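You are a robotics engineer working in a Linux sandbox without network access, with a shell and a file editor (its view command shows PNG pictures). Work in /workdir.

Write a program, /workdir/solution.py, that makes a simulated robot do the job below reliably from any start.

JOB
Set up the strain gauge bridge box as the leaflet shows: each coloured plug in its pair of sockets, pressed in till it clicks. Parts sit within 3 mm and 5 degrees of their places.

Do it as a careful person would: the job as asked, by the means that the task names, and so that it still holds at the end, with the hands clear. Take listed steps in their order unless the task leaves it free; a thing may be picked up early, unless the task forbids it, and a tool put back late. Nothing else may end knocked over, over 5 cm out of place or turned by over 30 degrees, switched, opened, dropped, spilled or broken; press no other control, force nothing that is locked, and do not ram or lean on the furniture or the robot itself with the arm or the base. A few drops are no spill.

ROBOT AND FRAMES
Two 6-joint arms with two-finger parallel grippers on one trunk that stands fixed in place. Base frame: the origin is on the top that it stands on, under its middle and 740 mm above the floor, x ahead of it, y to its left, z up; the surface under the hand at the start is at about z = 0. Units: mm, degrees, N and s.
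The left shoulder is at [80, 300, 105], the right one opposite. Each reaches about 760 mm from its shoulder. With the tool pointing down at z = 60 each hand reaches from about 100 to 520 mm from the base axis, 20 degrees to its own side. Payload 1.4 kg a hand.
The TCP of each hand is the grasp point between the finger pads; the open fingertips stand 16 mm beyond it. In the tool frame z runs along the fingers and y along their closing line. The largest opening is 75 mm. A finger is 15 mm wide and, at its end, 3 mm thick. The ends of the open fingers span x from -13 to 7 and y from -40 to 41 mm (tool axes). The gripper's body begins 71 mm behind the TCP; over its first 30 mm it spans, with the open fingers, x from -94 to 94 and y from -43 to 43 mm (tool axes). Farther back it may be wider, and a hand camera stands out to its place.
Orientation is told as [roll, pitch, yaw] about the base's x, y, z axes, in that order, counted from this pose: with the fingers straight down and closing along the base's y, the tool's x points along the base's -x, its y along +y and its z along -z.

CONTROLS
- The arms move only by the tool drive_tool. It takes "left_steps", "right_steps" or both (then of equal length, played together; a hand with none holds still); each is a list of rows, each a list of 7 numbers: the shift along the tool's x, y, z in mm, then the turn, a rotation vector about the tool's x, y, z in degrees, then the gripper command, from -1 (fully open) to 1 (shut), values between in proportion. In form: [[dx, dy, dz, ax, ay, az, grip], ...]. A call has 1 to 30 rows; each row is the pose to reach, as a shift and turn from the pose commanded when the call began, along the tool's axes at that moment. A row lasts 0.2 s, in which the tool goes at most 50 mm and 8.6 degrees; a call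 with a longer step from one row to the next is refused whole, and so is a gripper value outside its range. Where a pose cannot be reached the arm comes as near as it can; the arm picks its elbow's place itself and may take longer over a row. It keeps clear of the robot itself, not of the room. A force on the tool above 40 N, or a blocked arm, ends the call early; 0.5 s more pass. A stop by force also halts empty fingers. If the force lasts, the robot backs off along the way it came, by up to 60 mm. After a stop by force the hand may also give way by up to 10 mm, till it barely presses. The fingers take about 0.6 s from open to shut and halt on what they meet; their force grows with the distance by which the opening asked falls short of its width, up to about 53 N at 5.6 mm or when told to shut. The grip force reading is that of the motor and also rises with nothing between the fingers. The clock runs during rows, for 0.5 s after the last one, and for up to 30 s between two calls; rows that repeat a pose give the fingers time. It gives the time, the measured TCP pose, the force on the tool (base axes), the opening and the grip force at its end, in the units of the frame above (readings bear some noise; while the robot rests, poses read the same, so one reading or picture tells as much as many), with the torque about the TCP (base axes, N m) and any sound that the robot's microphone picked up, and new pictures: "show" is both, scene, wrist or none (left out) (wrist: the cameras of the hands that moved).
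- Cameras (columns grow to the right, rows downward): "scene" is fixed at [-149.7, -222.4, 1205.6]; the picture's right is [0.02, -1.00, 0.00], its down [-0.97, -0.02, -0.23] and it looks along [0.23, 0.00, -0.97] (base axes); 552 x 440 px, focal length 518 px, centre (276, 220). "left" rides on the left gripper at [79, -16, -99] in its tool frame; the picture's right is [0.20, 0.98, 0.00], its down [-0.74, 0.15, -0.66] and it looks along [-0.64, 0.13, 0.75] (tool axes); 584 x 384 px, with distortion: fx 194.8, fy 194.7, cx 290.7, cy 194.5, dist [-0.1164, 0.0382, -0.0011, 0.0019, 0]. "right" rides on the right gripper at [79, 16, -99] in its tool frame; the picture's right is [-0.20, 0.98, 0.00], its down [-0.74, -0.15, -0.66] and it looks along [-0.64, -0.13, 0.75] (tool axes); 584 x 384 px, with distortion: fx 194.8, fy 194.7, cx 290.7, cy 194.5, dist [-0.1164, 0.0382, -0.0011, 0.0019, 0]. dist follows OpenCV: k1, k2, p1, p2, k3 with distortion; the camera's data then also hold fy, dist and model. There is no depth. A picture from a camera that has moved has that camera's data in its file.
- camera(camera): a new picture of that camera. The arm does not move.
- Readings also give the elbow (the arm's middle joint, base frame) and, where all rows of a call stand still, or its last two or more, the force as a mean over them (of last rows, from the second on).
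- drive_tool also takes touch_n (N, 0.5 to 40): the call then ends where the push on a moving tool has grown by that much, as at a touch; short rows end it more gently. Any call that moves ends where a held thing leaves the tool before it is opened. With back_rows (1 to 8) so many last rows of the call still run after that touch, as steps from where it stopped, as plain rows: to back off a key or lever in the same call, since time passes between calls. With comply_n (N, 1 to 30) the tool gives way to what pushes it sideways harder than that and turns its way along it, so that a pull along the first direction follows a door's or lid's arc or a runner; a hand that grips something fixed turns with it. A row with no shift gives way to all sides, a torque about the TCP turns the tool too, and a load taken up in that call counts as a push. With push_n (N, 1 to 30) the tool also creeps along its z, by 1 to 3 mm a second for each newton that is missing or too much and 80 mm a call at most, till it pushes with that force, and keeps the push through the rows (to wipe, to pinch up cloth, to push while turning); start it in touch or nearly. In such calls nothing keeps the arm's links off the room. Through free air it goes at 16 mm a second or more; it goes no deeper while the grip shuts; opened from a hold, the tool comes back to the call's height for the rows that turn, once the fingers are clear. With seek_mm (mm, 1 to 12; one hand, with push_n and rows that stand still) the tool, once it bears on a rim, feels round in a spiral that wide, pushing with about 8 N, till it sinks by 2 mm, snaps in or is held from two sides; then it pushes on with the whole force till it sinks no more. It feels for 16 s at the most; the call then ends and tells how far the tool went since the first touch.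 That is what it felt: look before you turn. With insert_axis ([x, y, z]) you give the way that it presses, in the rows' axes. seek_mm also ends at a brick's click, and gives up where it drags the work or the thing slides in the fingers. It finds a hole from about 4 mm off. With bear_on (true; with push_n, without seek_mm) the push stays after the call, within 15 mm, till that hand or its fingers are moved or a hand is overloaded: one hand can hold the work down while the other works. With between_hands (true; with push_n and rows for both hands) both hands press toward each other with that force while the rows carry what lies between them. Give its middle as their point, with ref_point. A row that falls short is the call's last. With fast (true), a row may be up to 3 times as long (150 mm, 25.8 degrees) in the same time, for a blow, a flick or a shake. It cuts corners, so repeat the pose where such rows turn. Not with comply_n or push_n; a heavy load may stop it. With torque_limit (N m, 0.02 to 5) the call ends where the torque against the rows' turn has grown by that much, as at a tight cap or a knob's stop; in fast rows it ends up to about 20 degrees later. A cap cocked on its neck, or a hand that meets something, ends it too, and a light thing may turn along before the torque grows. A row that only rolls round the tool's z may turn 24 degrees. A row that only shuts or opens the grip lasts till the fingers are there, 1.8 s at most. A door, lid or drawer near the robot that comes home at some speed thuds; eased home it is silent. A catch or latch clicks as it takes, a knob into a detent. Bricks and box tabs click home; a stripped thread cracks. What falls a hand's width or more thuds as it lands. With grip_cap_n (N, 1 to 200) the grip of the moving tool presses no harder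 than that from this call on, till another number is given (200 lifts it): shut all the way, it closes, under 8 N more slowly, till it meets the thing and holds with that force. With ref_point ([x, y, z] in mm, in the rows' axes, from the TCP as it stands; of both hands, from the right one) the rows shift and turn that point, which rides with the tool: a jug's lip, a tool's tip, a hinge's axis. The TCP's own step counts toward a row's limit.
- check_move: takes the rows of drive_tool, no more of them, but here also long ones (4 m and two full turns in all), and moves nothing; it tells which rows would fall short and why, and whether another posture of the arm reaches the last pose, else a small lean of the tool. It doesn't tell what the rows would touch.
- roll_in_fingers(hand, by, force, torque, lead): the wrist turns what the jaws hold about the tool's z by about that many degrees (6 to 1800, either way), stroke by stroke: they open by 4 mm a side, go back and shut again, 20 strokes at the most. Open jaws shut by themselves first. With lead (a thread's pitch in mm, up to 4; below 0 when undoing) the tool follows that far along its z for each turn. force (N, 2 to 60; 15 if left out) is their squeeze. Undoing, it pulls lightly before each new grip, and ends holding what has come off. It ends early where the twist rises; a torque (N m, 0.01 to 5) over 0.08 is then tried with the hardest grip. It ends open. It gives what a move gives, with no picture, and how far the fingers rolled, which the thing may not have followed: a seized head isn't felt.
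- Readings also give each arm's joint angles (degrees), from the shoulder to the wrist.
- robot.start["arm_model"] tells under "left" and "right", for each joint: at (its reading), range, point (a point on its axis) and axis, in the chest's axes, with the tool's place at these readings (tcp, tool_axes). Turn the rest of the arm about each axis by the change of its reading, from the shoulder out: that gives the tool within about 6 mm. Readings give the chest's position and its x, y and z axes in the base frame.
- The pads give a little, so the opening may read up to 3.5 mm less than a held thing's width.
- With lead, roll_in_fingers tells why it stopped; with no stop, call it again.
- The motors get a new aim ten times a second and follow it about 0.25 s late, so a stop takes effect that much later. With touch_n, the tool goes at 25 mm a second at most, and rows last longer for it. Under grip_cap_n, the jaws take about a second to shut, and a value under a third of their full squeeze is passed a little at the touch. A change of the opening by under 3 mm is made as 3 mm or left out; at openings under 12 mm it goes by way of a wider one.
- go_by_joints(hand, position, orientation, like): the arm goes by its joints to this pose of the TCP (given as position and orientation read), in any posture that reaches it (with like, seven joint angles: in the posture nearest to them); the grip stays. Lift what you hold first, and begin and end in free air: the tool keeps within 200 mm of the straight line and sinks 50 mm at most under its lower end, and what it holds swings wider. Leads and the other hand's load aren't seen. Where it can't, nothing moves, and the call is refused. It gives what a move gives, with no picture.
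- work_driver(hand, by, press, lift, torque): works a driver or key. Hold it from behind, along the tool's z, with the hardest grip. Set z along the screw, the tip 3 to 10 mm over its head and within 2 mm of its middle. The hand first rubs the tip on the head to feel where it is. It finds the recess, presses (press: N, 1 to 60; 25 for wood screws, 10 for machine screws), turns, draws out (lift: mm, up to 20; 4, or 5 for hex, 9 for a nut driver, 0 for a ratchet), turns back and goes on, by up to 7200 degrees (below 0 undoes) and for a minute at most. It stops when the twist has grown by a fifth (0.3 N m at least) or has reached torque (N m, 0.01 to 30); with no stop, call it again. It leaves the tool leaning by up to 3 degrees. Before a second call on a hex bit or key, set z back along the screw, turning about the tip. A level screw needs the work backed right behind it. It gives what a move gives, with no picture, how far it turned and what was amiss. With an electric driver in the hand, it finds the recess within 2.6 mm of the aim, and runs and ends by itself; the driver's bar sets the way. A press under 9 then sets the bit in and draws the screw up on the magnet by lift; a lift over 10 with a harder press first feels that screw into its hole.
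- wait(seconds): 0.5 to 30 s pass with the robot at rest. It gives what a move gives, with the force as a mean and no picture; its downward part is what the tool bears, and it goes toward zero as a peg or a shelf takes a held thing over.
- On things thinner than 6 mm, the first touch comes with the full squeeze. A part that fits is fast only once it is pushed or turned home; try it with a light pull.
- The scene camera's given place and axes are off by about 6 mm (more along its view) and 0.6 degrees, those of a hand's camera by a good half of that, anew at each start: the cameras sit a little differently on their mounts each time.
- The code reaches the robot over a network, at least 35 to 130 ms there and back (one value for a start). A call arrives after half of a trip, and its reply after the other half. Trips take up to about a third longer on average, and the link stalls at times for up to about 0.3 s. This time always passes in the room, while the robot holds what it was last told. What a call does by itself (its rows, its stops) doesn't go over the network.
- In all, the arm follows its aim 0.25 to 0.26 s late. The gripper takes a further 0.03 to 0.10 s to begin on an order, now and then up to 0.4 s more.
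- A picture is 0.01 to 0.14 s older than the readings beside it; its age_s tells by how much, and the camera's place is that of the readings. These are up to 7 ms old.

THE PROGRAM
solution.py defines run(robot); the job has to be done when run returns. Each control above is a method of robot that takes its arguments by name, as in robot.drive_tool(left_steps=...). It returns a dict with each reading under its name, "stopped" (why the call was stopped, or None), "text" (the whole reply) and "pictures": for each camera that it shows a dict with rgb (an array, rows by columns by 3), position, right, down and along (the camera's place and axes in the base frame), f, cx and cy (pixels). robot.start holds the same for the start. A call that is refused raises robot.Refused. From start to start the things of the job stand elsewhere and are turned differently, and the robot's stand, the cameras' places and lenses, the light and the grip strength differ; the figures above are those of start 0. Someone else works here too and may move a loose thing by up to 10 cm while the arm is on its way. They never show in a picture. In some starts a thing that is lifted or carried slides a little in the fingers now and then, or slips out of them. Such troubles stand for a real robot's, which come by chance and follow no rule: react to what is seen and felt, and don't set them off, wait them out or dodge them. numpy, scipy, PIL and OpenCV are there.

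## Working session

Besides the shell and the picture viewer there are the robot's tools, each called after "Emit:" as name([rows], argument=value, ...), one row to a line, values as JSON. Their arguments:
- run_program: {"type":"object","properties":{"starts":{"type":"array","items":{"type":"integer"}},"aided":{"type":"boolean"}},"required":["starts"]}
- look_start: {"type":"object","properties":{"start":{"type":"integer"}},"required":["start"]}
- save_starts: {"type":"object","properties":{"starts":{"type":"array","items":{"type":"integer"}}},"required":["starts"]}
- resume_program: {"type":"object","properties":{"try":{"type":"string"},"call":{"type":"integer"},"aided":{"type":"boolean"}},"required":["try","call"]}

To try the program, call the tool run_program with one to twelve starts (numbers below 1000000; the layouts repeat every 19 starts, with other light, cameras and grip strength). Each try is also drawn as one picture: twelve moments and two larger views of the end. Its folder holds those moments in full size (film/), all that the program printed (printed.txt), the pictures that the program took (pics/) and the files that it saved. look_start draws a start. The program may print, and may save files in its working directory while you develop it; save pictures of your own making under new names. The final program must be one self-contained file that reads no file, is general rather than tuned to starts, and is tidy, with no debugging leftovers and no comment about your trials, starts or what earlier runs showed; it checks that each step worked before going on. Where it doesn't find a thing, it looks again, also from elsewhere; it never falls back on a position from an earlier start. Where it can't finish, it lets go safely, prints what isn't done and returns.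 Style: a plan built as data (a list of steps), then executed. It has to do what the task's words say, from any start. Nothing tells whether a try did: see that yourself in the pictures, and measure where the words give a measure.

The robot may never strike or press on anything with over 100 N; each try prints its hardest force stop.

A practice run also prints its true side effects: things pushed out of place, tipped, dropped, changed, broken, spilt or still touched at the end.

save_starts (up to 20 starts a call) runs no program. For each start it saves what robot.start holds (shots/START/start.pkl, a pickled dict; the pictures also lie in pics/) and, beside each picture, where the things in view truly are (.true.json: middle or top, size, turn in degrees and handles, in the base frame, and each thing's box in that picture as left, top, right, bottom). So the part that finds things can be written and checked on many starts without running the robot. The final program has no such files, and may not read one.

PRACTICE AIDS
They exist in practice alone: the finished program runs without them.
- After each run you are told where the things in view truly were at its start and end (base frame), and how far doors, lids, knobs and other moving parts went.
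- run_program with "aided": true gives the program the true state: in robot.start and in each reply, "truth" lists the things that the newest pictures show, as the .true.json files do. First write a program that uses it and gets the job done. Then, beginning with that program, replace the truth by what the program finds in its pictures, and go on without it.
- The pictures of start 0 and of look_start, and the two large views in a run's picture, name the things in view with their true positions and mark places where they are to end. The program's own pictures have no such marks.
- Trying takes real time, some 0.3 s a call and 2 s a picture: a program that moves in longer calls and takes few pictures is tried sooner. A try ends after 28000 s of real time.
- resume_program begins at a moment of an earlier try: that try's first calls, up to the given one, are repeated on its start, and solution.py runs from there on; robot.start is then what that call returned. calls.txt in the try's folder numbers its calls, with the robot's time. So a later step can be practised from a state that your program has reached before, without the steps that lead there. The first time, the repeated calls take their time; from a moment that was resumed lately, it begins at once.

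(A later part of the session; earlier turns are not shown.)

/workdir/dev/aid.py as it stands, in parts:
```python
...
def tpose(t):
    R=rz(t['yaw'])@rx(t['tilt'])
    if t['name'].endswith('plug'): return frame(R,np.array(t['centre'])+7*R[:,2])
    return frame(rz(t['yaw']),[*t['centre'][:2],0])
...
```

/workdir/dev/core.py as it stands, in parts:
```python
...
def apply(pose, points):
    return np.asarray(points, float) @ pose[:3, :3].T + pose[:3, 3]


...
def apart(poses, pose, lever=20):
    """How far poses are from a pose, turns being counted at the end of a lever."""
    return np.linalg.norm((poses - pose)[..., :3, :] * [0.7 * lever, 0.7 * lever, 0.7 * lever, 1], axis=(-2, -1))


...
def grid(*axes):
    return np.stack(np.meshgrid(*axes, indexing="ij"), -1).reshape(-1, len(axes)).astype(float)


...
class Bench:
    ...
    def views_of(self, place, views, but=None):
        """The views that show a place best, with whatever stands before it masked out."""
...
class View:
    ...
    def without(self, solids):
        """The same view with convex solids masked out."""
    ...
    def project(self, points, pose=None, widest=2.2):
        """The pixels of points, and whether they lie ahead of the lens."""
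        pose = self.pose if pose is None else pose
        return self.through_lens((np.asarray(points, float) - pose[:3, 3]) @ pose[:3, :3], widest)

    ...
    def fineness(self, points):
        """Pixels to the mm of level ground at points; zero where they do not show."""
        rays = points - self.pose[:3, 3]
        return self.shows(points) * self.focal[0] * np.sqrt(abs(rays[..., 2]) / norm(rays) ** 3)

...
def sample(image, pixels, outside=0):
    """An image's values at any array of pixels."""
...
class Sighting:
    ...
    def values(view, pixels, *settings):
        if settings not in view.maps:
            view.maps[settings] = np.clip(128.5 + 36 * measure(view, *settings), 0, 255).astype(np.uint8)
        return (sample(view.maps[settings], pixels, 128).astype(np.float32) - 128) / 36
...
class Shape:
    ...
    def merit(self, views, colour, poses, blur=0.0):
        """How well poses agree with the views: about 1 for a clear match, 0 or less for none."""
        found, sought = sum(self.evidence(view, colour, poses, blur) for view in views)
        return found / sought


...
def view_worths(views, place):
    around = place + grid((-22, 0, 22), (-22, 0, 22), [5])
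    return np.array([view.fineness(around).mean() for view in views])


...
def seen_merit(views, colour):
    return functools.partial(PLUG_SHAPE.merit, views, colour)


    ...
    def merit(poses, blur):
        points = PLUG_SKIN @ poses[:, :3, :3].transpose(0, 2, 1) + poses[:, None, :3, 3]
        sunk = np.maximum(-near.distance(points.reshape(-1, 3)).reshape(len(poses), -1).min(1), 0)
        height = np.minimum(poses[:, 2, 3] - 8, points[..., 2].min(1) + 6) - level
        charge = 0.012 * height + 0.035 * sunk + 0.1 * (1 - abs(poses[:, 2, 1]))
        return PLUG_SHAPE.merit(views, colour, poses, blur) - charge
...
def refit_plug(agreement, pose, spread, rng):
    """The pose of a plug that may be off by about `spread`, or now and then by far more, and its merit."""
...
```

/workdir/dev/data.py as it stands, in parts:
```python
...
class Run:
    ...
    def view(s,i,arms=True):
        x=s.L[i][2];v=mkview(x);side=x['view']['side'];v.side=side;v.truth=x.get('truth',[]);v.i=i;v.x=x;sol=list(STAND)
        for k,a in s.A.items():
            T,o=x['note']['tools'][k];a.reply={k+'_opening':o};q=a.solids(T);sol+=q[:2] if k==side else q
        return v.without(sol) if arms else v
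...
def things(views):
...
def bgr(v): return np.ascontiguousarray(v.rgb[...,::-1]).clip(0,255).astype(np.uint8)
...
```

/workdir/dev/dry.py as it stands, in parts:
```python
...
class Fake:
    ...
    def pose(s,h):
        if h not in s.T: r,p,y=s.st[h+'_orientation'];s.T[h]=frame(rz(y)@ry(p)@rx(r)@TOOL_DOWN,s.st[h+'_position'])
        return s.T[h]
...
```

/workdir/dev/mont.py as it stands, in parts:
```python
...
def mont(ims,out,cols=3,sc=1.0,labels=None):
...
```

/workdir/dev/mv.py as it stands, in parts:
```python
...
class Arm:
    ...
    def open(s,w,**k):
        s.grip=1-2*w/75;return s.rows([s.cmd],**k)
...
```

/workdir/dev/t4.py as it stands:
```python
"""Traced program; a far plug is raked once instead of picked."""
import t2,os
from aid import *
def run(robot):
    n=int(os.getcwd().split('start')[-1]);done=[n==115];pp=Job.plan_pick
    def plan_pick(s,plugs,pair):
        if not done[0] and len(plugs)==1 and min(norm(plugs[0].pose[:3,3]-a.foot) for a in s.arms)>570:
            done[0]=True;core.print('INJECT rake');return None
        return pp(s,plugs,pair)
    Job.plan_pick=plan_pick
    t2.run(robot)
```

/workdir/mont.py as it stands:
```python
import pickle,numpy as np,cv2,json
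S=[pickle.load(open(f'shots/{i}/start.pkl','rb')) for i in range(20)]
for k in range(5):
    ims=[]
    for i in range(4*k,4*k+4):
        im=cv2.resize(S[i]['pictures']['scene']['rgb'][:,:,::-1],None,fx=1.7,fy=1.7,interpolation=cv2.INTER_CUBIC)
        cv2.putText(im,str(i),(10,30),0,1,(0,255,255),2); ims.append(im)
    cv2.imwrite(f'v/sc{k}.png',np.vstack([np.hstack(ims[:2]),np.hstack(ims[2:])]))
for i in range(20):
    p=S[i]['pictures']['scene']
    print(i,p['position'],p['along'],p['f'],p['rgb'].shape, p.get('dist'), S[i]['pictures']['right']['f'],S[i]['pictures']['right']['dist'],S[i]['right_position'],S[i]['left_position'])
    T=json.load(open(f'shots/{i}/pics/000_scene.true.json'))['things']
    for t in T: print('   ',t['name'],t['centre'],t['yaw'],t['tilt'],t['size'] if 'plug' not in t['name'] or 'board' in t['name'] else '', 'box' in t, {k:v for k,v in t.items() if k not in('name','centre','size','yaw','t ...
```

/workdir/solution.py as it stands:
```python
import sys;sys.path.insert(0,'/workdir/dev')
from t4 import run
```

Emit:
run_program(starts=[115,134,153,120], aided=true)

```text
start 115: the program ran to its end; ended at 954 s after 656 calls; force stops 0; side effects: none; picture: runs/033_start115/film.png
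truly, at the start (base frame, mm): bridge box middle [361.0, -203.0, 24.0], turned -53.0 degrees; black link plug middle [253.0, -24.0, 31.0], turned -45.0 degrees; blue dummy plug middle [549.0, -320.0, 31.0], turned -45.0 degrees; yellow shunt plug middle [178.0, 66.0, 13.0], turned -140.0 degrees; white gain plug middle [245.0, 143.0, 10.0], turned 30.0 degrees; black link plug middle [672.0, -280.0, 12.0], turned 105.0 degrees; green dummy plug middle [358.0, -7.0, 8.0], turned -5.0 degrees; red shunt plug middle [661.0, -463.0, 8.0], turned -39.0 degrees; orange gain plug middle [202.0, 27.0, 31.0], turned -45.0 degrees; black link plug middle [397.0, -39.0, 8.0], turned -33.0 degrees; red shunt plug middle [600.0, -371.0, 31.0], turned -45.0 degrees; white gain plug middle [493.0, -443.0, 11.0], turned 61.0 degrees; resistor board middle [573.0, -346.0, 11.0], turned -45.0 degrees; leaflet middle [578.0, 11.0, 133.0], turned -40.0 degrees; plug board middle [226.0, 0.0, 11.0], turned -45.0 degrees
truly, at the end (base frame, mm): bridge box middle [361.0, -203.0, 24.0], turned -53.0 degrees; black link plug middle [337.0, -115.0, 57.0], turned -53.0 degrees; blue dummy plug middle [370.0, -159.0, 57.0], turned -53.0 degrees; yellow shunt plug middle [405.0, -204.0, 57.0], turned -53.0 degrees; white gain plug middle [439.0, -249.0, 57.0], turned -53.0 degrees; black link plug middle [303.0, -141.0, 57.0], turned -53.0 degrees; green dummy plug middle [337.0, -185.0, 57.0], turned -53.0 degrees; red shunt plug middle [338.0, -255.0, 57.0], turned -53.0 degrees; orange gain plug middle [406.0, -274.0, 57.0], turned 127.0 degrees; black link plug middle [270.0, -166.0, 57.0], turned -53.0 degrees; red shunt plug middle [371.0, -229.0, 57.0], turned -53.0 degrees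; white gain plug middle [372.0, -299.0, 57.0], turned -53.0 degrees; plug board middle [226.0, 0.0, 11.0], turned -45.0 degrees; resistor board middle [573.0, -346.0, 11.0], turned -45.0 degrees

start 134: the program ran to its end; ended at 1488 s after 931 calls; force stops 0; side effects: none; picture: runs/033_start134/film.png
truly, at the start (base frame, mm): bridge box middle [361.0, -203.0, 24.0], turned -53.0 degrees; black link plug middle [253.0, -24.0, 31.0], turned -45.0 degrees; blue dummy plug middle [549.0, -320.0, 31.0], turned -45.0 degrees; yellow shunt plug middle [178.0, 66.0, 13.0], turned -140.0 degrees; white gain plug middle [245.0, 143.0, 10.0], turned 30.0 degrees; black link plug middle [672.0, -280.0, 12.0], turned 105.0 degrees; green dummy plug middle [358.0, -7.0, 8.0], turned -5.0 degrees; red shunt plug middle [661.0, -463.0, 8.0], turned -39.0 degrees; orange gain plug middle [202.0, 27.0, 31.0], turned -45.0 degrees; black link plug middle [397.0, -39.0, 8.0], turned -33.0 degrees; red shunt plug middle [600.0, -371.0, 31.0], turned -45.0 degrees; white gain plug middle [493.0, -443.0, 11.0], turned 61.0 degrees; resistor board middle [573.0, -346.0, 11.0], turned -45.0 degrees; leaflet middle [578.0, 11.0, 133.0], turned -40.0 degrees; plug board middle [226.0, 0.0, 11.0], turned -45.0 degrees
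truly, at the end (base frame, mm): bridge box middle [361.0, -203.0, 24.0], turned -53.0 degrees; black link plug middle [336.0, -115.0, 57.0], turned -53.0 degrees; blue dummy plug middle [371.0, -160.0, 57.0], turned -53.0 degrees; yellow shunt plug middle [405.0, -204.0, 57.0], turned -53.0 degrees; white gain plug middle [438.0, -248.0, 57.0], turned -53.0 degrees; black link plug middle [270.0, -167.0, 57.0], turned -53.0 degrees; green dummy plug middle [337.0, -185.0, 57.0], turned -53.0 degrees; red shunt plug middle [338.0, -255.0, 57.0], turned -53.0 degrees; orange gain plug middle [405.0, -274.0, 57.0], turned 127.0 degrees; black link plug middle [303.0, -141.0, 57.0], turned -53.0 degrees; red shunt plug middle [371.0, -229.0, 57.0], turned -53.0 degrees; white gain plug middle [372.0, -300.0, 57.0], turned -53.0 degrees; plug board middle [226.0, 0.0, 11.0], turned -45.0 degrees; resistor board middle [572.0, -347.0, 11.0], turned -45.0 degrees

start 153: the program ran to its end; ended at 1382 s after 853 calls; force stops 0; side effects: none; picture: runs/033_start153/film.png
truly, at the start (base frame, mm): bridge box middle [361.0, -203.0, 24.0], turned -53.0 degrees; black link plug middle [253.0, -24.0, 31.0], turned -45.0 degrees; blue dummy plug middle [549.0, -320.0, 31.0], turned -45.0 degrees; yellow shunt plug middle [178.0, 66.0, 13.0], turned -140.0 degrees; white gain plug middle [245.0, 143.0, 10.0], turned 30.0 degrees; black link plug middle [672.0, -280.0, 12.0], turned 105.0 degrees; green dummy plug middle [358.0, -7.0, 8.0], turned -5.0 degrees; red shunt plug middle [661.0, -463.0, 8.0], turned -39.0 degrees; orange gain plug middle [202.0, 27.0, 31.0], turned -45.0 degrees; black link plug middle [397.0, -39.0, 8.0], turned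 -33.0 degrees; red shunt plug middle [600.0, -371.0, 31.0], turned -45.0 degrees; white gain plug middle [493.0, -443.0, 11.0], turned 61.0 degrees; resistor board middle [573.0, -346.0, 11.0], turned -45.0 degrees; leaflet middle [578.0, 11.0, 133.0], turned -40.0 degrees; plug board middle [226.0, 0.0, 11.0], turned -45.0 degrees
truly, at the end (base frame, mm): bridge box middle [361.0, -203.0, 24.0], turned -53.0 degrees; black link plug middle [337.0, -115.0, 57.0], turned -53.0 degrees; blue dummy plug middle [371.0, -160.0, 57.0], turned -53.0 degrees; yellow shunt plug middle [405.0, -204.0, 57.0], turned -53.0 degrees; white gain plug middle [439.0, -249.0, 57.0], turned -53.0 degrees; black link plug middle [303.0, -141.0, 57.0], turned -53.0 degrees; green dummy plug middle [337.0, -185.0, 57.0], turned -53.0 degrees; red shunt plug middle [338.0, -255.0, 57.0], turned -53.0 degrees; orange gain plug middle [405.0, -274.0, 57.0], turned 127.0 degrees; black link plug middle [270.0, -167.0, 58.0], turned -53.0 degrees; red shunt plug middle [371.0, -229.0, 57.0], turned -53.0 degrees; white gain plug middle [372.0, -300.0, 57.0], turned -53.0 degrees; plug board middle [226.0, -1.0, 11.0], turned -45.0 degrees; resistor board middle [572.0, -347.0, 11.0], turned -45.0 degrees

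start 120: the program ran to its end; ended at 1095 s after 690 calls; force stops 0; side effects: none; picture: runs/033_start120/film.png
truly, at the start (base frame, mm): bridge box middle [248.0, -145.0, 24.0], turned -88.0 degrees; black link plug middle [288.0, 50.0, 31.0], turned -94.0 degrees; blue dummy plug middle [293.0, -363.0, 31.0], turned -92.0 degrees; yellow shunt plug middle [229.0, 80.0, 14.0], turned 177.0 degrees; white gain plug middle [381.0, -79.0, 8.0], turned -143.0 degrees; black link plug middle [399.0, -320.0, 13.0], turned 124.0 degrees; green dummy plug middle [190.0, 33.0, 14.0], turned -136.0 degrees; red shunt plug middle [380.0, -429.0, 14.0], turned -69.0 degrees; orange gain plug middle [292.0, 122.0, 31.0], turned -94.0 degrees; black link plug middle [373.0, 27.0, 14.0], turned -2.0 degrees; red shunt plug middle [291.0, -435.0, 31.0], turned -92.0 degrees; white gain plug middle [200.0, -315.0, 13.0], turned -77.0 degrees; resistor board middle [290.0, -399.0, 11.0], turned -92.0 degrees; leaflet middle [582.0, -154.0, 133.0], turned -92.0 degrees; plug board middle [288.0, 86.0, 11.0], turned -94.0 degrees
truly, at the end (base frame, mm): bridge box middle [248.0, -145.0, 24.0], turned -88.0 degrees; black link plug middle [280.0, -60.0, 57.0], turned -88.0 degrees; blue dummy plug middle [281.0, -116.0, 58.0], turned 92.0 degrees; yellow shunt plug middle [283.0, -172.0, 57.0], turned -88.0 degrees; white gain plug middle [284.0, -228.0, 57.0], turned -88.0 degrees; black link plug middle [238.0, -60.0, 57.0], turned 92.0 degrees; green dummy plug middle [239.0, -117.0, 57.0], turned 92.0 degrees; red shunt plug middle [199.0, -174.0, 57.0], turned 92.0 degrees; orange gain plug middle [242.0, -229.0, 57.0], turned -88.0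 degrees; black link plug middle [196.0, -62.0, 57.0], turned 92.0 degrees; red shunt plug middle [241.0, -173.0, 57.0], turned -88.0 degrees; white gain plug middle [200.0, -230.0, 57.0], turned -88.0 degrees; resistor board middle [290.0, -399.0, 11.0], turned -92.0 degrees; plug board middle [286.0, 86.0, 11.0], turned -94.0 degrees; leaflet middle [582.0, -154.0, 133.0], turned -92.0 degrees
```

```bash
cd /workdir && cp dev/solution_030.py solution.py; ./sm 033; for s in 115 134 153; do echo == $s; grep -E "shove|INJECT|PRINT|consider (red|black).*\[ ?[67][0-9][0-9]" runs/033_start$s/trace.txt | cut -c1-150; done; grep -h "press \[5, 11\]" runs/033_start*/trace.txt | sed 's/.*\(False\|True\) \[//; s/\]//' | awk '{print int($3)}' | sort -n | uniq -c
```

```text
033_start115 cal2.7/2.8 S11@120 bla:rW>! blu:rW>! yel:lNH>! whi:lNH>! bla:rN_ bla:lNH>! gre:lNH>! red:rW>! ora:rW>! bla:lNH>! red:rL_ red:lNH>! whi:rN_ whi:lNH>! DONE sim 954 real 1316 cpu 105 
033_start120 cal2.8/3.7 S11@93 bla:rN <<95 the box lost>> S11@135 bla:lW>! blu:rW>! yel:lNH>! whi:rN_ whi:lNH>! bla:rN <<301 the box lost>> S7@344 bla:rNH>! gre:lNH>! red:rW>! ora:rW>! bla:lN_ bla:lNH>! red:rN_ red:lNH>! whi:rL_ whi:lNH>! DONE sim 1094 real 1491 cpu 161 bla0.67 
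033_start134 cal1.6/2.8 S10 ['green']@145 bla:rW>! blu:rW>! yel:lNH>! whi:lNH>! bla:rL_ bla:lNH>! <<366 the green plug lost>> S6@423 gre:rN <<426 the green plug has moved>> gre:rN <<430 the green plug lost>> S6@495 gre:rN_ gre:lNH>! red:rW>! ora:rW>! <<629 INJECT rake>> S3@686 bla:rN_ bla:lNH>! red:rL_ red:lNH>! whi:rN_ whi:lNH>x@896x@907! DONE sim 1488 real 1900 cpu 207 whi0.64 bla0.65 bla0.52 bla0.58 bla0.61 bla0.57 bla0.58 
033_start153 cal3.2/3.1 S11@123 bla:rW>! blu:rW>! yel:lNH>! whi:lNH>! bla:rN_ bla:lN <<298 the black plug lost>> S7@348 bla:lNH>! gre:rN_ gre:lNH>! red:rW>! ora:rW>! bla:lNH>! <<570 INJECT rake>> S2@607 S2@641 <<650 the right hand was held up>> <<658 the right hand was held up>> S2@704 red:rN_ red:lNH>! whi:rN_ whi:lNH>! DONE sim 1382 real 1756 cpu 190 
== 115
[96 209s] consider red 1.00 [ 600. -371.   38.] err [ 0.4 -0.1 -0.1] tilt 0 yaw -0
[107 231s] consider red 0.97 [ 658. -468.    8.] err [-0.3 -0.4  1.1] tilt 0 yaw 1
[116 256s] consider black 0.84 [ 679. -278.   11.] err [-0.4 -0.2 -0.5] tilt -2 yaw -2
[656 954s] PRINT The bridge box is set up.
== 134
[92 193s] consider red 0.96 [ 600. -371.   38.] err [0.5 0.2 0.1] tilt 0 yaw -0
[99 205s] consider red 0.99 [ 657. -469.    9.] err [-0.8 -0.6 -0.4] tilt 1 yaw -0
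[128 274s] consider black 0.65 [ 679. -279.   12.] err [ 0.5 -0.7 -0. ] tilt -2 yaw -1
[366 572s] PRINT plug green into dummy 2: the green plug is not where it was
[391 633s] consider red 0.92 [ 600. -372.   38.] err [-1.1 -0.2 -0.2] tilt 0 yaw 0
[400 652s] consider red 0.95 [ 657. -470.    8.] err [-0.8 -0.2 -0.7] tilt 0 yaw -0
[407 668s] consider black 0.52 [ 681. -278.    8.] err [ 1.1  3.4 -3.7] tilt -6 yaw 1
[423 710s] consider black 0.58 [ 679. -279.   11.] err [ 1.  -0.  -1.1] tilt -0 yaw -0
[426 722s] PRINT plug green into dummy 2: the green plug has moved
[430 728s] PRINT plug green into dummy 2: the green plug is not where it was
[452 772s] consider red 0.95 [ 600. -371.   38.] err [-0.4 -0.8  0.1] tilt 0 yaw 0
[462 801s] consider red 0.90 [ 657. -469.    9.] err [-0.5 -0.9 -0.5] tilt 2 yaw 1
[495 882s] consider black 0.61 [ 679. -279.   11.] err [ 1.2 -0.2 -0.9] tilt -0 yaw -0
[629 1038s] PRINT INJECT rake
[629 1038s] shove right [ 697. -313.   20.] [-60.  60.   0.]
[669 1123s] consider red 0.92 [ 657. -469.    8.] err [-0.8 -0.2 -0.3] tilt 0 yaw 0
[674 1135s] consider black 0.57 [ 656. -225.    8.] err [ 1.2 -0.1 -1. ] tilt -0 yaw 0
[686 1162s] consider black 0.58 [ 656. -226.    8.] err [ 1.5 -0.  -0.5] tilt -0 yaw 1
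[931 1488s] PRINT The bridge box is set up.
== 153
[94 195s] consider red 1.06 [ 601. -371.   38.] err [-0.7 -0.1  0.2] tilt 0 yaw 0
[106 219s] consider red 0.99 [ 657. -470.    9.] err [-0.7 -0.8 -0.9] tilt 1 yaw 0
[123 261s] consider black 0.82 [ 680. -279.   11.] err [ 0.5  0.1 -0.9] tilt -2 yaw -0
[298 481s] PRINT plug black into bridge 2: the black plug is not where it was
[324 550s] consider red 0.98 [ 600. -372.   38.] err [-0.8  0.1 -0. ] tilt 0 yaw 0
[333 572s] consider red 1.08 [ 657. -469.    8.] err [-1.1 -0.4 -0.2] tilt 1 yaw -0
[570 875s] PRINT INJECT rake
[570 875s] shove right [ 681. -430.   18.] [-66. -66.   0.]
[607 954s] consider red 1.04 [ 660. -509.    8.] err [ 0.1 -0.2 -2.4] tilt -0 yaw -1
[607 954s] shove right [ 664. -542.   16.] [-40.  69.   0.]
[641 1033s] consider red 1.00 [ 669. -460.    8.] err [-0.1 -0.3 -1.3] tilt 0 yaw 2
[641 1033s] shove right [ 691. -423.   18.] [-64. -64.   0.]
[650 1052s] PRINT plug red into shunt 3: the right hand was held up
[652 1054s] shove right [ 691. -423.   18.] [-64. -64.   0.]
[658 1060s] PRINT plug red into shunt 3: the right hand was held up
[660 1062s] shove right [ 691. -423.   18.] [-64. -64.   0.]
[701 1146s] consider red 1.03 [ 661. -512.    9.] err [ 0.8 -0.6 -0.6] tilt -1 yaw 1
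[853 1382s] PRINT The bridge box is set up.
      5 3
     27 4
     12 5
      1 12
      1 13
```

```bash
cd /workdir && ./tr 033_start134 60 146 | head -30; ./tr 033_start134 366 500 | head -50
```

```text
[72 147s] fit 1.6 2.8
[72 147s] survey
[90 181s]   seek white 1.27 [ 0.5 -0.1  0.4]
[90 181s]   seek grey 0.99 [ 1.3  0.6 -0.2]
[90 181s]   seek grey 0.76 [ 0.4 -0.6  0. ]
[90 181s]   seek white 0.94 [0.9 3.1 0.1]
[90 181s] consider orange 0.96 [203.  27.  38.] err [-1.1 -0.7 -0. ] tilt 0 yaw -0
[90 181s] consider black 0.75 [254. -24.  38.] err [-0.8 -0.8 -0.1] tilt 0 yaw -0
[92 193s] consider white 0.27 [ 507. -362.   38.] no truth
[92 193s] consider blue 1.09 [ 549. -320.   38.] err [ 0.1 -0.   0.1] tilt 0 yaw 0
[92 193s] consider red 0.96 [ 600. -371.   38.] err [0.5 0.2 0.1] tilt 0 yaw -0
[99 205s] consider red 0.99 [ 657. -469.    9.] err [-0.8 -0.6 -0.4] tilt 1 yaw -0
[102 213s] consider yellow 0.99 [175.  71.  12.] err [ 0.6 -0.2  1.1] tilt -1 yaw -1
[109 227s] consider black 0.80 [394. -46.   9.] err [-1.1 -0.8 -0.2] tilt 0 yaw 1
[117 245s] consider black 0.19 [ 595. -361.    5.] no truth
[117 245s] consider white 0.77 [249. 137.  13.] err [-0.4 -0.9 -0.3] tilt 1 yaw 1
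[117 245s] consider white 0.64 [358. -14.   9.] no truth
[124 265s]   refit proud -0.19 [ 0.   0.1 -0.6  0.   0.   0.1] no truth
[124 265s]   refit proud -0.24 [ 0.4  0.1 -8.1  0.1 -0.   0.2] no truth
[124 265s] consider black 0.41 [ 557. -414.   38.] no truth
[128 274s] consider black 0.65 [ 679. -279.   12.] err [ 0.5 -0.7 -0. ] tilt -2 yaw -1
[145 313s] surveyed 10 ['green']
[145 313s] take_up black right 16.0 0.0 32.0 [254. -24.  38.]
[366 572s] PRINT plug green into dummy 2: the green plug is not where it was
[369 576s] survey
[388 618s]   seek white 1.09 [ 0.5 -0.2 -0.2]
[388 618s]   seek grey 0.93 [ 1.   0.6 -0.9]
[388 618s]   seek grey 0.80 [ 0.7 -0.5 -0.1]
[388 618s]   seek white 0.78 [ 1.9  2.6 -0.2]
[391 633s] consider orange 1.05 [203.  27.  38.] err [-1.  -0.7  0.1] tilt 0 yaw -1
[391 633s] consider red 0.92 [ 600. -372.   38.] err [-1.1 -0.2 -0.2] tilt 0 yaw 0
[393 637s] consider green 0.99 [359. -14.   9.] err [-1.4 -0.8 -0.2] tilt 2 yaw 0
[400 652s] consider red 0.95 [ 657. -470.    8.] err [-0.8 -0.2 -0.7] tilt 0 yaw -0
[407 668s] consider black 0.52 [ 681. -278.    8.] err [ 1.1  3.4 -3.7] tilt -6 yaw 1
[407 668s] consider white 0.74 [ 499. -447.   11.] err [ 0.9 -0.5 -0. ] tilt 2 yaw -1
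[416 690s] consider black 0.31 [ 507. -363.   38.] no truth
[416 690s] consider black 0.37 [ 549. -321.   38.] no truth
[423 710s] consider black 0.10 [559. 269.   9.] no truth
[423 710s] consider black 0.58 [ 679. -279.   11.] err [ 1.  -0.  -1.1] tilt -0 yaw -0
[423 710s] surveyed 6 []
[423 710s] take_up green right 34.0 2.4 50.0 [359. -14.   9.]
[426 722s]   seek white 1.44 [-2.8 -0.3  0.2]
[426 722s]   refit pick -0.02 [ 5.1 -0.1  6.8 -0.6  1.3  0.2] err [31.7 -0.7  5.5] tilt 1 yaw 2
[426 722s]   wide 0.95 err [18.4 -2.4  3.3] tilt 2 yaw -2
[426 722s] PRINT plug green into dummy 2: the green plug has moved
[428 726s] take_up green right 34.0 1.9 50.0 [376. -23.   9.]
[430 728s]   seek white 1.38 [-4.2  0.2  0.5]
[430 728s]   refit pick -0.20 [-0.2 -0.   0.2 -0.2 -0.9  0. ] err [44.6 -3.6  8. ] tilt 2 yaw -2
[430 728s]   wide -0.06 err [38.7 -3.4 -5.9] tilt -1 yaw -21
[430 728s] PRINT plug green into dummy 2: the green plug is not where it was
[433 736s] survey
[452 772s]   seek white 1.22 [ 0.3 -0.3  0.5]
[452 772s]   seek grey 1.13 [ 0.6 -0.7 -0.1]
[452 772s]   seek grey 0.81 [0.7 0.9 0.1]
[452 772s]   seek white 1.07 [0.4 2.9 0.2]
[452 772s] consider orange 0.95 [202.  26.  38.] err [-0.7  0.5 -0.2] tilt 0 yaw -0
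[452 772s] consider red 0.95 [ 600. -371.   38.] err [-0.4 -0.8  0.1] tilt 0 yaw 0
[454 786s] consider green 0.99 [419. -39.   9.] err [ 0.5 -1.3 -1.2] tilt 1 yaw 0
[462 801s] consider red 0.90 [ 657. -469.    9.] err [-0.5 -0.9 -0.5] tilt 2 yaw 1
[464 811s] consider white 0.71 [ 499. -447.   11.] err [ 0.6 -0.1 -0.2] tilt 1 yaw 0
[473 830s] consider black 0.33 [ 508. -362.   38.] no truth
[480 846s] consider black 0.17 [228.  85.   6.] no truth
[487 863s] consider black 0.33 [ 508. -362.   38.] no truth
[495 882s] consider black 0.61 [ 679. -279.   11.] err [ 1.2 -0.2 -0.9] tilt -0 yaw -0
[495 882s] surveyed 6 []
[495 882s] take_up green right 34.0 3.8 46.0 [419. -39.   9.]
[497 889s]   seek white 1.49 [1.1 0.4 0.7]
[497 889s]   refit pick 0.97 [ 1.1 -0.4  0.4  0.3 -0.   1.5] err [-0.6 -0.9 -1.6] tilt 1 yaw 0
```

```bash
cd /workdir && cat src/f_shapes.py src/d_view.py dev/mont.py
```

```text
# ---------------------------------------------------------------- fitting shapes to pictures

BLURS = (0.6, 1.0, 2.0, 3.2)
TABLE_TINT = np.array([1.06, 1.03, 0.91], np.float32)
# The middle and half width of each colour's hue, and the least strength that it has.
HUES = {"red": (-4, 16, 0.25), "orange": (25, 11, 0.42), "yellow": (53, 12, 0.38),
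        "green": (145, 22, 0.18), "blue": (218, 16, 0.28)}


def per_pixel(measure):
    """Turns a function that makes an image of a view into one that samples it. The view keeps it, in bytes."""
    @functools.wraps(measure)
    def values(view, pixels, *settings):
        if settings not in view.maps:
            view.maps[settings] = np.clip(128.5 + 36 * measure(view, *settings), 0, 255).astype(np.uint8)
        return (sample(view.maps[settings], pixels, 128).astype(np.float32) - 128) / 36
    return values


@per_pixel
def likeness(view, colour, blur):
    """How much each pixel looks like a colour, and how much like lettering, both from -1 to 1."""
    red, green, blue = cv2.split(cv2.GaussianBlur(view.rgb, (0, 0), 0.7) * (TABLE_TINT / view.table_colour))
    light = (red + green + blue) / 3
    x, y = (red - (green + blue) / 2) / (light + 0.05), 0.866 * (green - blue) / (light + 0.05)
    strength, warmth = np.hypot(x, y), 0.6 * x + 0.8 * y
    if colour in HUES:
        hue, width, least = HUES[colour]
        tests = (width - abs((np.degrees(np.arctan2(y, x)) - hue + 180) % 360 - 180)) / 4, (strength - least) / 0.1
    elif colour == "black":
        neutral_or_dark = (0.08 - abs(warmth)) / 0.04 + (4 - 10 * light).clip(0)
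        tests = (0.85 - light) / 0.25, (0.25 - strength) / 0.08, neutral_or_dark
    elif colour == "white":
        tests = (light - 0.55) / 0.5, (0.22 - strength) / 0.08, (0.11 - warmth) / 0.07
    else:
        tests = (0.95 - light) / 0.15, (light - 0.3) / 0.15, (0.25 - strength) / 0.08, (0.03 - warmth) / 0.05
    shade = np.log(light + 0.15)
    busy = cv2.GaussianBlur(abs(shade - cv2.medianBlur(shade, 5)), (0, 0), 1.0)
    return cv2.GaussianBlur(np.dstack([np.min(tests, 0), busy / 0.018 - 1]).clip(-1, 1), (0, 0), blur)


@per_pixel
def edges(view, blur):
    """The direction of the edge at each pixel as a doubled angle's cosine and sine, whatever its contrast."""
    rgb = cv2.GaussianBlur(view.rgb, (0, 0), 0.6)
    level = cv2.GaussianBlur(rgb.mean(2), (0, 0), 5)[..., None] + 30
    down, right = np.gradient(2 * rgb - rgb.mean(2, keepdims=True), axis=(0, 1)) / level
    turn = np.dstack([(down ** 2 - right ** 2).sum(2), -2 * (down * right).sum(2)])
    power = cv2.GaussianBlur(cv2.dilate((down ** 2 + right ** 2).sum(2), np.ones((3, 3))), (0, 0), 0.7)
    return cv2.GaussianBlur(turn / (power[..., None] + 0.0008), (0, 0), blur) * math.hypot(1, blur)


def outline(corners):
    return list(zip(corners, np.roll(corners, 1, 0)))


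def ridges(solid):
    return [solid[[i, i + bit]] for i in range(8) for bit in (1, 2, 4) if not i & bit]


class Shape:
    """Samples of a thing's edges and faces; the block `core` hides what lies behind it.

    A face comes with how much it counts to find colour and lettering on it. One that
    should not have the colour is ground beside the thing, and is seen from the other side.
    """

    def __init__(self, lines, faces, core, spacing):
        points, vectors, weights = [], [], []
        for a, b in lines:
            count = int(norm(np.subtract(b, a)) / spacing) + 1
            points += list(np.linspace(a, b, 2 * count + 1)[1::2])
            vectors += [np.subtract(b, a) / count] * count
        self.edge_count, self.grain = len(points), spacing ** 2 / 50
        for (a, b, _, d), weight in faces:
            counts = (norm([b - a, d - a]) / spacing / 1.3).astype(int) + 1
            parts = grid(*((np.arange(count) + 0.5) / count for count in counts))
            area = np.cross(b - a, d - a) / len(parts)
            points += list(a + parts @ [b - a, d - a])
            vectors += [area * np.sign(area @ (a - core.mean(0)) * weight[0])] * len(parts)
            weights += [weight] * len(parts)
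        self.points, self.vectors, self.weights, self.core = map(np.float32, (points, vectors, weights, core[[0, 7]]))

    def evidence(self, view, colour, poses, blur):
        """For each pose: how much of the shape is found in a view, and how much is sought there."""
        relative = (inv(view.pose) @ poses).astype(np.float32)
        turn, place = relative[:, :3, :3].transpose(0, 2, 1), relative[:, None, :3, 3]
        local, vectors = self.points @ turn + place, self.vectors @ turn
        pixels, ahead = view.through_lens(local)
        rays = np.moveaxis(-place @ relative[:, :3, :3], -1, 0) - self.points.T[:, None] + 1e-3
        a, b = ((corner - self.points).T[:, None] / rays for corner in self.core)
        hidden = np.maximum(a, b).min(0) > np.maximum(np.minimum(a, b).max(0), 0)
        depth = np.maximum(local[..., 2], 10)
        scale = (ahead & ~hidden) * sample(view.free, pixels) * view.focal[0] / depth
        n = self.edge_count
        x, y = (vectors[:, :n, i] - local[:, :n, i] / depth[:, :n] * vectors[:, :n, 2] for i in (0, 1))
        blur = min(BLURS, key=lambda level: abs(level - blur * (0.5 + 120 / norm(place[0, 0]))))
        length, found = np.hypot(x, y) + 1e-6, edges(view, pixels[:, :n], blur)
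        matched = (found[..., 0] * (x * x - y * y) + found[..., 1] * 2 * x * y) / length
        area = np.maximum(-np.einsum("ijk,ijk->ij", local[:, n:], vectors[:, n:]), 0) / depth[:, n:] * scale[:, n:] ** 2
        alike = np.einsum("ijk,jk->ij", likeness(view, pixels[:, n:], colour, self.grain), self.weights)
        shown = (length * scale[:, :n]).sum(1)
        found = (matched * scale[:, :n]).sum(1) + 0.5 * shown * (alike * area).sum(1) / (area.sum(1) + 20)
        nearness = view.focal[0] / norm(place[:, 0])
        return np.array([1.5 * found, shown + 150 * nearness]) / np.sqrt(1 + 1.5 * nearness)

    def merit(self, views, colour, poses, blur=0.0):
        """How well poses agree with the views: about 1 for a clear match, 0 or less for none."""
        found, sought = sum(self.evidence(view, colour, poses, blur) for view in views)
        return found / sought


def climb(merit, starts, spread, rng, keep=1, rounds=10):
    """The best pose near any of the starts, and its merit, by random search from coarse to fine.

    `spread` scales the steps: shifts and turns in the pose's own frame.
    """
    results, left = [], starts[np.argsort(-merit(starts, 2.0))]
    while len(left) and len(results) < keep:
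        start, middle, cloud = left[0], np.zeros(6), np.diag(spread)
        left = left[apart(left, start) > 2 * norm(spread[:3])]
        for blur in [2.0] * 3 + [1.0] * 2 + [0.0] * (rounds - 5):
            moves = middle + rng.normal(size=(100, len(cloud))) @ cloud
            poses = start @ twists(moves)
            best = moves[np.argsort(-merit(poses, blur))[:14]]
            cloud = np.vstack([(best - middle) / 4.3, 0.4 * cloud[:40]])
            middle = best.mean(0)
        results.append(start @ twist(middle))
    merits = merit(np.array(results), 0.0)
    return results[merits.argmax()], merits.max()


def plug_shape():
    body = PLUG_BODY - 0.75 * np.sign(PLUG_BODY)
    pins = [((x, y, -17), (x, y, -29)) for side in (-PIN_X, PIN_X)
            for x, y in ((side - 2, 0), (side + 2, 0), (side, -2), (side, 2))]
    plain, label, ground = (0.8, -0.2), (0.1, 2.0), (-1.0, 0)
    faces = [(quad, (1, 0)) for quad in body[FACES[[0, 1, 4, 5]]]]
    for xs, zs, weight in (((-15, 15), (-14, -1), plain), ((-11, 11), (1, 7), label), ((-15, 15), (9, 15), plain),
                           ((-23, -19), (-14, 14), ground), ((19, 23), (-14, 14), ground),
                           ((-14, 14), (18, 22), ground), ((-5, 5), (-25, -19), ground)):
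        faces += [(quad, weight) for quad in block(xs, (-7.6, 7.6), zs)[FACES[2:4]]]
    faces += [(quad, (0.01, 1.5)) for x in (-PIN_X, PIN_X)
              for quad in block((x - 2, x + 2), (-2, 2), (-29, -17))[FACES[:4]]]
    return Shape(ridges(body) + pins, faces, 0.99 * body, 5.5)


PLUG_SHAPE = plug_shape()
BOARD_SHAPE = Shape([line for solid in (BOARD, *(HOLDER + HOLDERS[:, None])) for line in outline(solid[FACES[5]])],
                    [(BOARD[FACES[5]], (1, 0))], 0.98 * BOARD, 14)
PANEL = block((-126.3, 126.3), (-73.2, 73.2), (0, BOX_TOP))
WHITE_PANEL = np.minimum(PANEL, [127, 60.5, BOX_TOP])
BOX_SHAPE = Shape(outline(PANEL[FACES[5]]) + [WHITE_PANEL[[3, 7]]], [(WHITE_PANEL[FACES[5]], (1, 0))], 0.99 * PANEL, 14)
LEAFLET_SHAPE = Shape(outline(LEAFLET[FACES[2]]), [(LEAFLET[FACES[2]], (1, 0))],
                      block((-200, 200), (-20, 60), (0, 130)), 22)


# ---------------------------------------------------------------- pictures

def camera_pose(picture):
    left, _, right = np.linalg.svd(np.array([picture["right"], picture["down"], picture["along"]]).T)
    return frame(left @ right, picture["position"])


class View:
    """A picture with the camera's pose and a mask of where it shows what is looked for."""

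    def __init__(self, picture, pose, table_colour):
        self.image = np.asarray(picture["rgb"])
        self.pose, self.table_colour = pose, table_colour
        self.focal = np.array([picture["f"], picture.get("fy", picture["f"])], np.float32)
        self.centre = np.array([picture["cx"], picture["cy"]], np.float32) - 0.5
        self.dist = np.array(picture.get("dist", np.zeros(5)), np.float32)
        self.free = np.ones(self.image.shape[:2], np.uint8)
        self.maps = {}

    @property
    def rgb(self):
        return self.image.astype(np.float32)

    def without(self, solids):
        """The same view with convex solids masked out."""
        view = copy.copy(self)
        view.free = self.free.copy()
        for solid in solids:
            pixels, ahead = self.project(skin(solid, 30), widest=4.0)
            if ahead.sum() > 2:
                hull = cv2.convexHull(np.round(pixels[ahead]).astype(np.int32))
                cv2.fillConvexPoly(view.free, hull, 0)
                cv2.polylines(view.free, [hull], True, 0, 3)
        return view

    def project(self, points, pose=None, widest=2.2):
        """The pixels of points, and whether they lie ahead of the lens."""
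        pose = self.pose if pose is None else pose
        return self.through_lens((np.asarray(points, float) - pose[:3, 3]) @ pose[:3, :3], widest)

    def through_lens(self, local, widest=2.2):
        depth = np.maximum(local[..., 2], 1.0)
        x, y = local[..., 0] / depth, local[..., 1] / depth
        r = x * x + y * y
        ahead = (depth > 10) & (r < widest ** 2)
        r = np.minimum(r, 5.0)
        k1, k2, p1, p2, k3 = self.dist
        scale = 1 + r * (k1 + r * (k2 + r * k3)) + 2 * (p1 * y + p2 * x) * ahead
        return np.stack([x * scale + p2 * r, y * scale + p1 * r], -1) * self.focal + self.centre, ahead

    def shows(self, points):
        pixels, ahead = self.project(points)
        return ahead & (sample(self.free, pixels) > 0)

    def fineness(self, points):
        """Pixels to the mm of level ground at points; zero where they do not show."""
        rays = points - self.pose[:3, 3]
        return self.shows(points) * self.focal[0] * np.sqrt(abs(rays[..., 2]) / norm(rays) ** 3)

    def on_level(self, pixels, height, pose=None):
        """Where the rays of pixels meet a level plane."""
        pose = self.pose if pose is None else pose
        bent = ((pixels - self.centre) / self.focal).reshape(-1, 1, 2)
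        flat = cv2.undistortPointsIter(bent, np.eye(3), self.dist, None, None, (3, 30, 1e-6))[:, 0]
        rays = np.c_[flat, np.ones(len(flat))] @ pose[:3, :3].T
        points = pose[:3, 3] + rays * ((height - pose[2, 3]) / np.minimum(rays[:, 2:], -1e-3))
        return points.reshape(*np.shape(pixels)[:-1], 3)

    def plan(self, pose, half, step):
        """The picture laid onto the xy plane of a pose: colours, where they are valid, and places."""
        xs, ys = (np.arange(-h, h + step / 2, step) for h in half)
        places = apply(pose, grid(xs, ys, [0])).reshape(len(xs), len(ys), 3)
        pixels, ahead = self.project(places)
        return sample(self.rgb, pixels), ahead & (sample(self.free, pixels) > 0), places


def sample(image, pixels, outside=0):
    """An image's values at any array of pixels."""
    flat = pixels.reshape(-1, 2).astype(np.float32)
    padded = np.zeros((-(-len(flat) // 256) * 256 or 256, 2), np.float32)
    padded[:len(flat)] = np.clip(flat, -9, 9999)
    values = cv2.remap(image, padded.reshape(-1, 256, 2), None, cv2.INTER_LINEAR, borderValue=(outside,) * 3)
    return values.reshape(len(padded), -1)[:len(flat)].reshape(pixels.shape[:-1] + image.shape[2:])


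import sys,cv2,numpy as np
def mont(ims,out,cols=3,sc=1.0,labels=None):
    o=[]
    for i,im in enumerate(ims):
        im=cv2.resize(im,None,fx=sc,fy=sc,interpolation=cv2.INTER_CUBIC if sc>=1 else cv2.INTER_AREA).copy()
        cv2.putText(im,str(labels[i] if labels else i),(4,14),0,.45,(0,255,255),1);o.append(im)
    h=max(i.shape[0] for i in o);w=max(i.shape[1] for i in o)
    o=[cv2.copyMakeBorder(i,0,h-i.shape[0],0,w-i.shape[1],0) for i in o]
    cols=min(cols,len(o))
    while len(o)%cols:o.append(o[0]*0)
    cv2.imwrite(out,np.vstack([np.hstack(o[i:i+cols]) for i in range(0,len(o),cols)]))
if __name__=='__main__':
    f=sys.argv[3:];mont([cv2.imread(x) for x in f],'/workdir/v/m.png',int(sys.argv[1]),float(sys.argv[2]),[x.split('/')[-1] for x in f])
```

```bash
cd /workdir && mkdir -p v && cat > /tmp/t.py <<'EOF'
from data import *
r=Run('033_start134');p=np.array([358.,-14,9])
V=[r.view(i) for i in r.cams if 72<=i<=145 or 369<i<394]
for v in V: v.table_colour=v.x['view']['tc']
W=view_worths(V,p);ims=[];L=[]
t=[t for v in V for t in v.truth if 'green' in t['name']][0];P=tpose(t)
for v,w in zip(V,W):
    if w>0.3:
        c=v.project(p[None])[0][0].round().astype(int);im=cv2.copyMakeBorder(bgr(v),50,50,50,50,0)[c[1]:c[1]+100,c[0]:c[0]+100]
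        m=[refit_plug(seen_merit([v],col),P,LYING_SPREAD,np.random.default_rng(0))[1] for col in('green','white')]
        ims.append(im);L.append(f'{v.i} w{w:.2f} g{m[0]:.2f} w{m[1]:.2f}')
mont(ims,'v/m.png',6,1.8,L)
EOF
./py /tmp/t.py 2>&1 | tail
```

```text
(no output)
```

View /workdir/v/m.png

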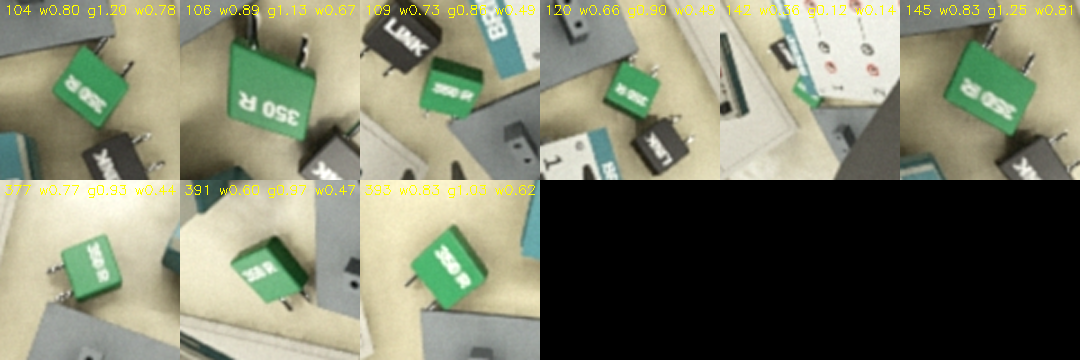

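```bash
cd /workdir && nproc && cat > /tmp/t.py <<'EOF'
from data import *
import os,pickle
from multiprocessing import Pool
C=sorted(set(WIRING.values()))
def one(name):
    try:
        r=Run(name)
    except Exception as e: return []
    out=[];groups=[];cur=[]
    for i in r.cams:
        if r.L[i][2]['tag'] in('survey','study'): cur.append(i)
        else:
            if len(cur)>=8: groups.append((cur,i))
            cur=[]
    for cur,n in groups:
        b=r.L[n][2]['note'].get('bench')
        if b is None: continue
        V=[r.view(i) for i in cur]
        for v in V: v.table_colour=v.x['view'].get('tc',v.table_colour)
        T=things(V).loose
        for p in b.loose:
            t=min(T,key=lambda t:apart(t.pose,p.pose,0))
            if apart(t.pose,p.pose,0)>12: out.append((name,n,p.colour,'none',None,p.merit));continue
            S=b.views_of(p.pose[:3,3],V,p)
            out.append((name,n,p.colour,t.colour,{c:float(PLUG_SHAPE.merit(S,c,p.pose[None])[0]) for c in C},p.merit))
    return out
names=sorted(os.path.basename(os.path.dirname(f)) for f in glob.glob('runs/0*/trace.txt') if int(os.path.basename(os.path.dirname(f))[:3])>=23)
with Pool(2) as P: O=sum(P.map(one,names,1),[])
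pickle.dump(O,open('/tmp/col.pkl','wb'))
print(len(names),len(O))
for o in O:
    if o[2]!=o[3]: print('WRONG',o[:4],round(o[5],2))
M=sorted(((m[t]-max((v,c) for c,v in m.items() if c!=t)[0],t,max((v,c) for c,v in m.items() if c!=t)[1],n,i) for n,i,c,t,m,_ in O if m))
for x in M[:14]: print('%.2f'%x[0],*x[1:])
EOF
timeout 560 ./py /tmp/t.py 2>&1 | tail -40
```

```text
2
WRONG ('026_start69', 707, 'black', 'none') 0.89
WRONG ('026_start69', 848, 'black', 'none') 0.88
WRONG ('026_start70', 351, 'black', 'none') 0.83
WRONG ('026_start70', 559, 'orange', 'none') 1.0
WRONG ('027_start60', 190, 'blue', 'none') 1.05
WRONG ('027_start60', 574, 'black', 'none') 1.03
WRONG ('027_start60', 879, 'black', 'none') 0.79
WRONG ('027_start60', 1131, 'red', 'none') 1.04
WRONG ('027_start61', 205, 'blue', 'none') 0.62
WRONG ('027_start61', 630, 'orange', 'none') 0.98
WRONG ('027_start61', 831, 'black', 'none') 0.47
WRONG ('027_start61', 1110, 'white', 'none') 0.92
WRONG ('027_start65', 111, 'white', 'none') 0.7
WRONG ('027_start65', 224, 'blue', 'none') 1.07
WRONG ('027_start65', 224, 'white', 'none') 0.84
WRONG ('027_start65', 400, 'white', 'none') 0.85
WRONG ('027_start65', 547, 'green', 'none') 0.96
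WRONG ('027_start65', 720, 'orange', 'none') 1.14
WRONG ('027_start66', 213, 'blue', 'none') 0.92
WRONG ('027_start66', 582, 'black', 'none') 0.95
WRONG ('027_start66', 736, 'green', 'none') 1.06
WRONG ('029_start103', 104, 'white', 'none') 0.76
WRONG ('029_start103', 253, 'white', 'none') 0.83
WRONG ('032_start115', 1031, 'red', 'none') 0.98
WRONG ('032_start116', 103, 'yellow', 'none') 0.97
WRONG ('033_start134', 147, 'white', 'green') 0.64
0.08 black white 033_start134 688
0.14 black white 027_start66 343
0.16 black white 033_start134 147
0.16 black white 033_start134 426
0.19 black white 024_start41 97
0.19 black white 027_start66 213
0.20 white black 025_start53 190
0.20 black white 029_start104 114
0.20 black white 027_start66 582
0.21 black white 024_start40 163
0.21 black white 024_start48 102
0.21 black white 033_start134 147
0.22 black white 033_start134 497
0.22 black white 024_start41 97
```

```bash
cd /workdir && cat > /tmp/t.py <<'EOF'
from data import *
r=Run('033_start134');ims=[];L=[]
for p,lo,hi in (((679.,-279,12),72,146),((656.,-225,8),640,700)):
    p=np.array(p)
    V=[r.view(i) for i in r.cams if lo<=i<=hi]
    for v in V: v.table_colour=v.x['view']['tc']
    W=view_worths(V,p)
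    t=[t for v in V for t in v.truth if 'black' in t['name'] and t['centre'][0]>600][0];P=tpose(t)
    for v,w in zip(V,W):
        if w>0.42:
            c=v.project(p[None])[0][0].round().astype(int);im=cv2.copyMakeBorder(bgr(v),50,50,50,50,0)[c[1]:c[1]+100,c[0]:c[0]+100]
            m=[refit_plug(seen_merit([v],col),P,LYING_SPREAD,np.random.default_rng(0))[1] for col in('black','white')]
            ims.append(im);L.append(f'{v.i} {w:.2f} b{m[0]:.2f} w{m[1]:.2f}')
mont(ims[:18],'v/m.png',6,1.8,L)
EOF
./py /tmp/t.py 2>&1 | tail
```

```text
(no output)
```

View /workdir/v/m.png

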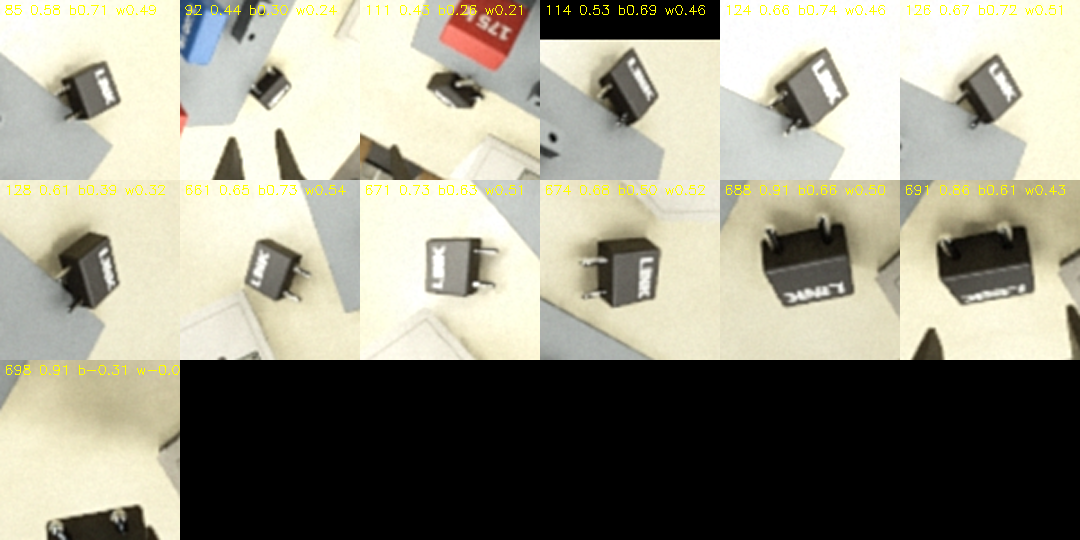

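```bash
cd /workdir && cat > /tmp/t.py <<'EOF'
from data import *
import os,pickle
from multiprocessing import Pool
def feats(v,px):
    r,g,b=np.median(sample(v.rgb,px),0)*TABLE_TINT/v.table_colour
    l=(r+g+b)/3;x,y=(r-(g+b)/2)/(l+.05),.866*(g-b)/(l+.05);return l,np.hypot(x,y),.6*x+.8*y,x,y
def one(name):
    try:r=Run(name)
    except Exception:return []
    out=[]
    for i in r.cams:
        x=r.L[i][2]
        if x['tag'] not in('survey','study','pick') or 'tc' not in x['view']:continue
        v=r.view(i);v.table_colour=x['view']['tc'];b=x['note'].get('bench')
        for t in v.truth:
            c=t['name'].split()[0]
            if c in('black','white') and t['tilt']>70 and t['centre'][2]<20:
                P=tpose(t);s=np.sign(P[2,1]);pts=apply(P,grid((-8,0,8),[8*s],(-9,-6)))
                B=things([v]);w=v.without(([apply(B.box,BOX)] if B.box is not None else []))
                if w.fineness(pts).min()>0.6: out.append((name,i,v.side,c,*feats(v,v.project(pts)[0]),*v.table_colour))
    return out
names=sorted(os.path.basename(os.path.dirname(f)) for f in glob.glob('runs/0*/trace.txt') if int(os.path.basename(os.path.dirname(f))[:3])>=23)
with Pool(2) as P: O=sum(P.map(one,names,1),[])
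pickle.dump(O,open('/tmp/bw.pkl','wb'))
for c in('black','white'):
    A=np.array([o[4:9] for o in O if o[3]==c]);print(c,len(A));print(np.percentile(A,[2,10,50,90,98],axis=0).round(2).T)
for o in O:
    if o[0]=='033_start134' and o[3]=='black' and (o[1]<130 or 660<o[1]<692): print(o[1:3],np.round(o[4:],2))
EOF
timeout 560 ./py /tmp/t.py 2>&1 | tail -40
```

```text
black 932
[[ 0.09  0.2   0.35  0.59  0.7 ]
 [ 0.    0.01  0.03  0.07  0.1 ]
 [-0.09 -0.05 -0.01  0.03  0.08]
 [-0.06 -0.04 -0.    0.03  0.07]
 [-0.06 -0.04 -0.01  0.02  0.06]]
white 1219
[[ 0.65  0.93  1.17  1.32  1.4 ]
 [ 0.    0.01  0.02  0.05  0.08]
 [-0.06 -0.03  0.    0.04  0.07]
 [-0.05 -0.03 -0.    0.02  0.05]
 [-0.04 -0.02  0.    0.03  0.06]]
(90, 'right') [  0.75   0.03  -0.03  -0.01  -0.03 183.72 175.31 139.95]
(104, 'right') [  0.34   0.05   0.05   0.03   0.04 197.62 187.2  162.75]
(106, 'right') [  0.68   0.05   0.05   0.04   0.03 221.62 214.17 187.62]
(109, 'right') [  0.34   0.05   0.05   0.05   0.03 184.22 178.06 149.01]
(120, 'right') [  0.4    0.01   0.01   0.01   0.   208.22 199.94 162.  ]
(124, 'right') [  0.61   0.02   0.02   0.02   0.01 240.88 231.03 192.75]
(126, 'right') [  0.62   0.02   0.02   0.02   0.01 216.84 209.45 174.88]
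(128, 'right') [  0.4    0.1    0.1    0.08   0.07 222.31 217.54 189.92]
(661, 'right') [  0.58   0.01   0.     0.01   0.   213.53 205.53 168.93]
(671, 'right') [  0.78   0.01   0.01   0.01   0.01 216.74 207.69 172.65]
(674, 'right') [  0.46   0.08   0.08   0.06   0.05 226.73 219.69 194.79]
(688, 'right') [  0.43   0.01   0.01   0.01   0.   205.26 196.04 162.12]
(691, 'right') [  0.44   0.03   0.03   0.02   0.02 205.26 196.04 162.12]
```

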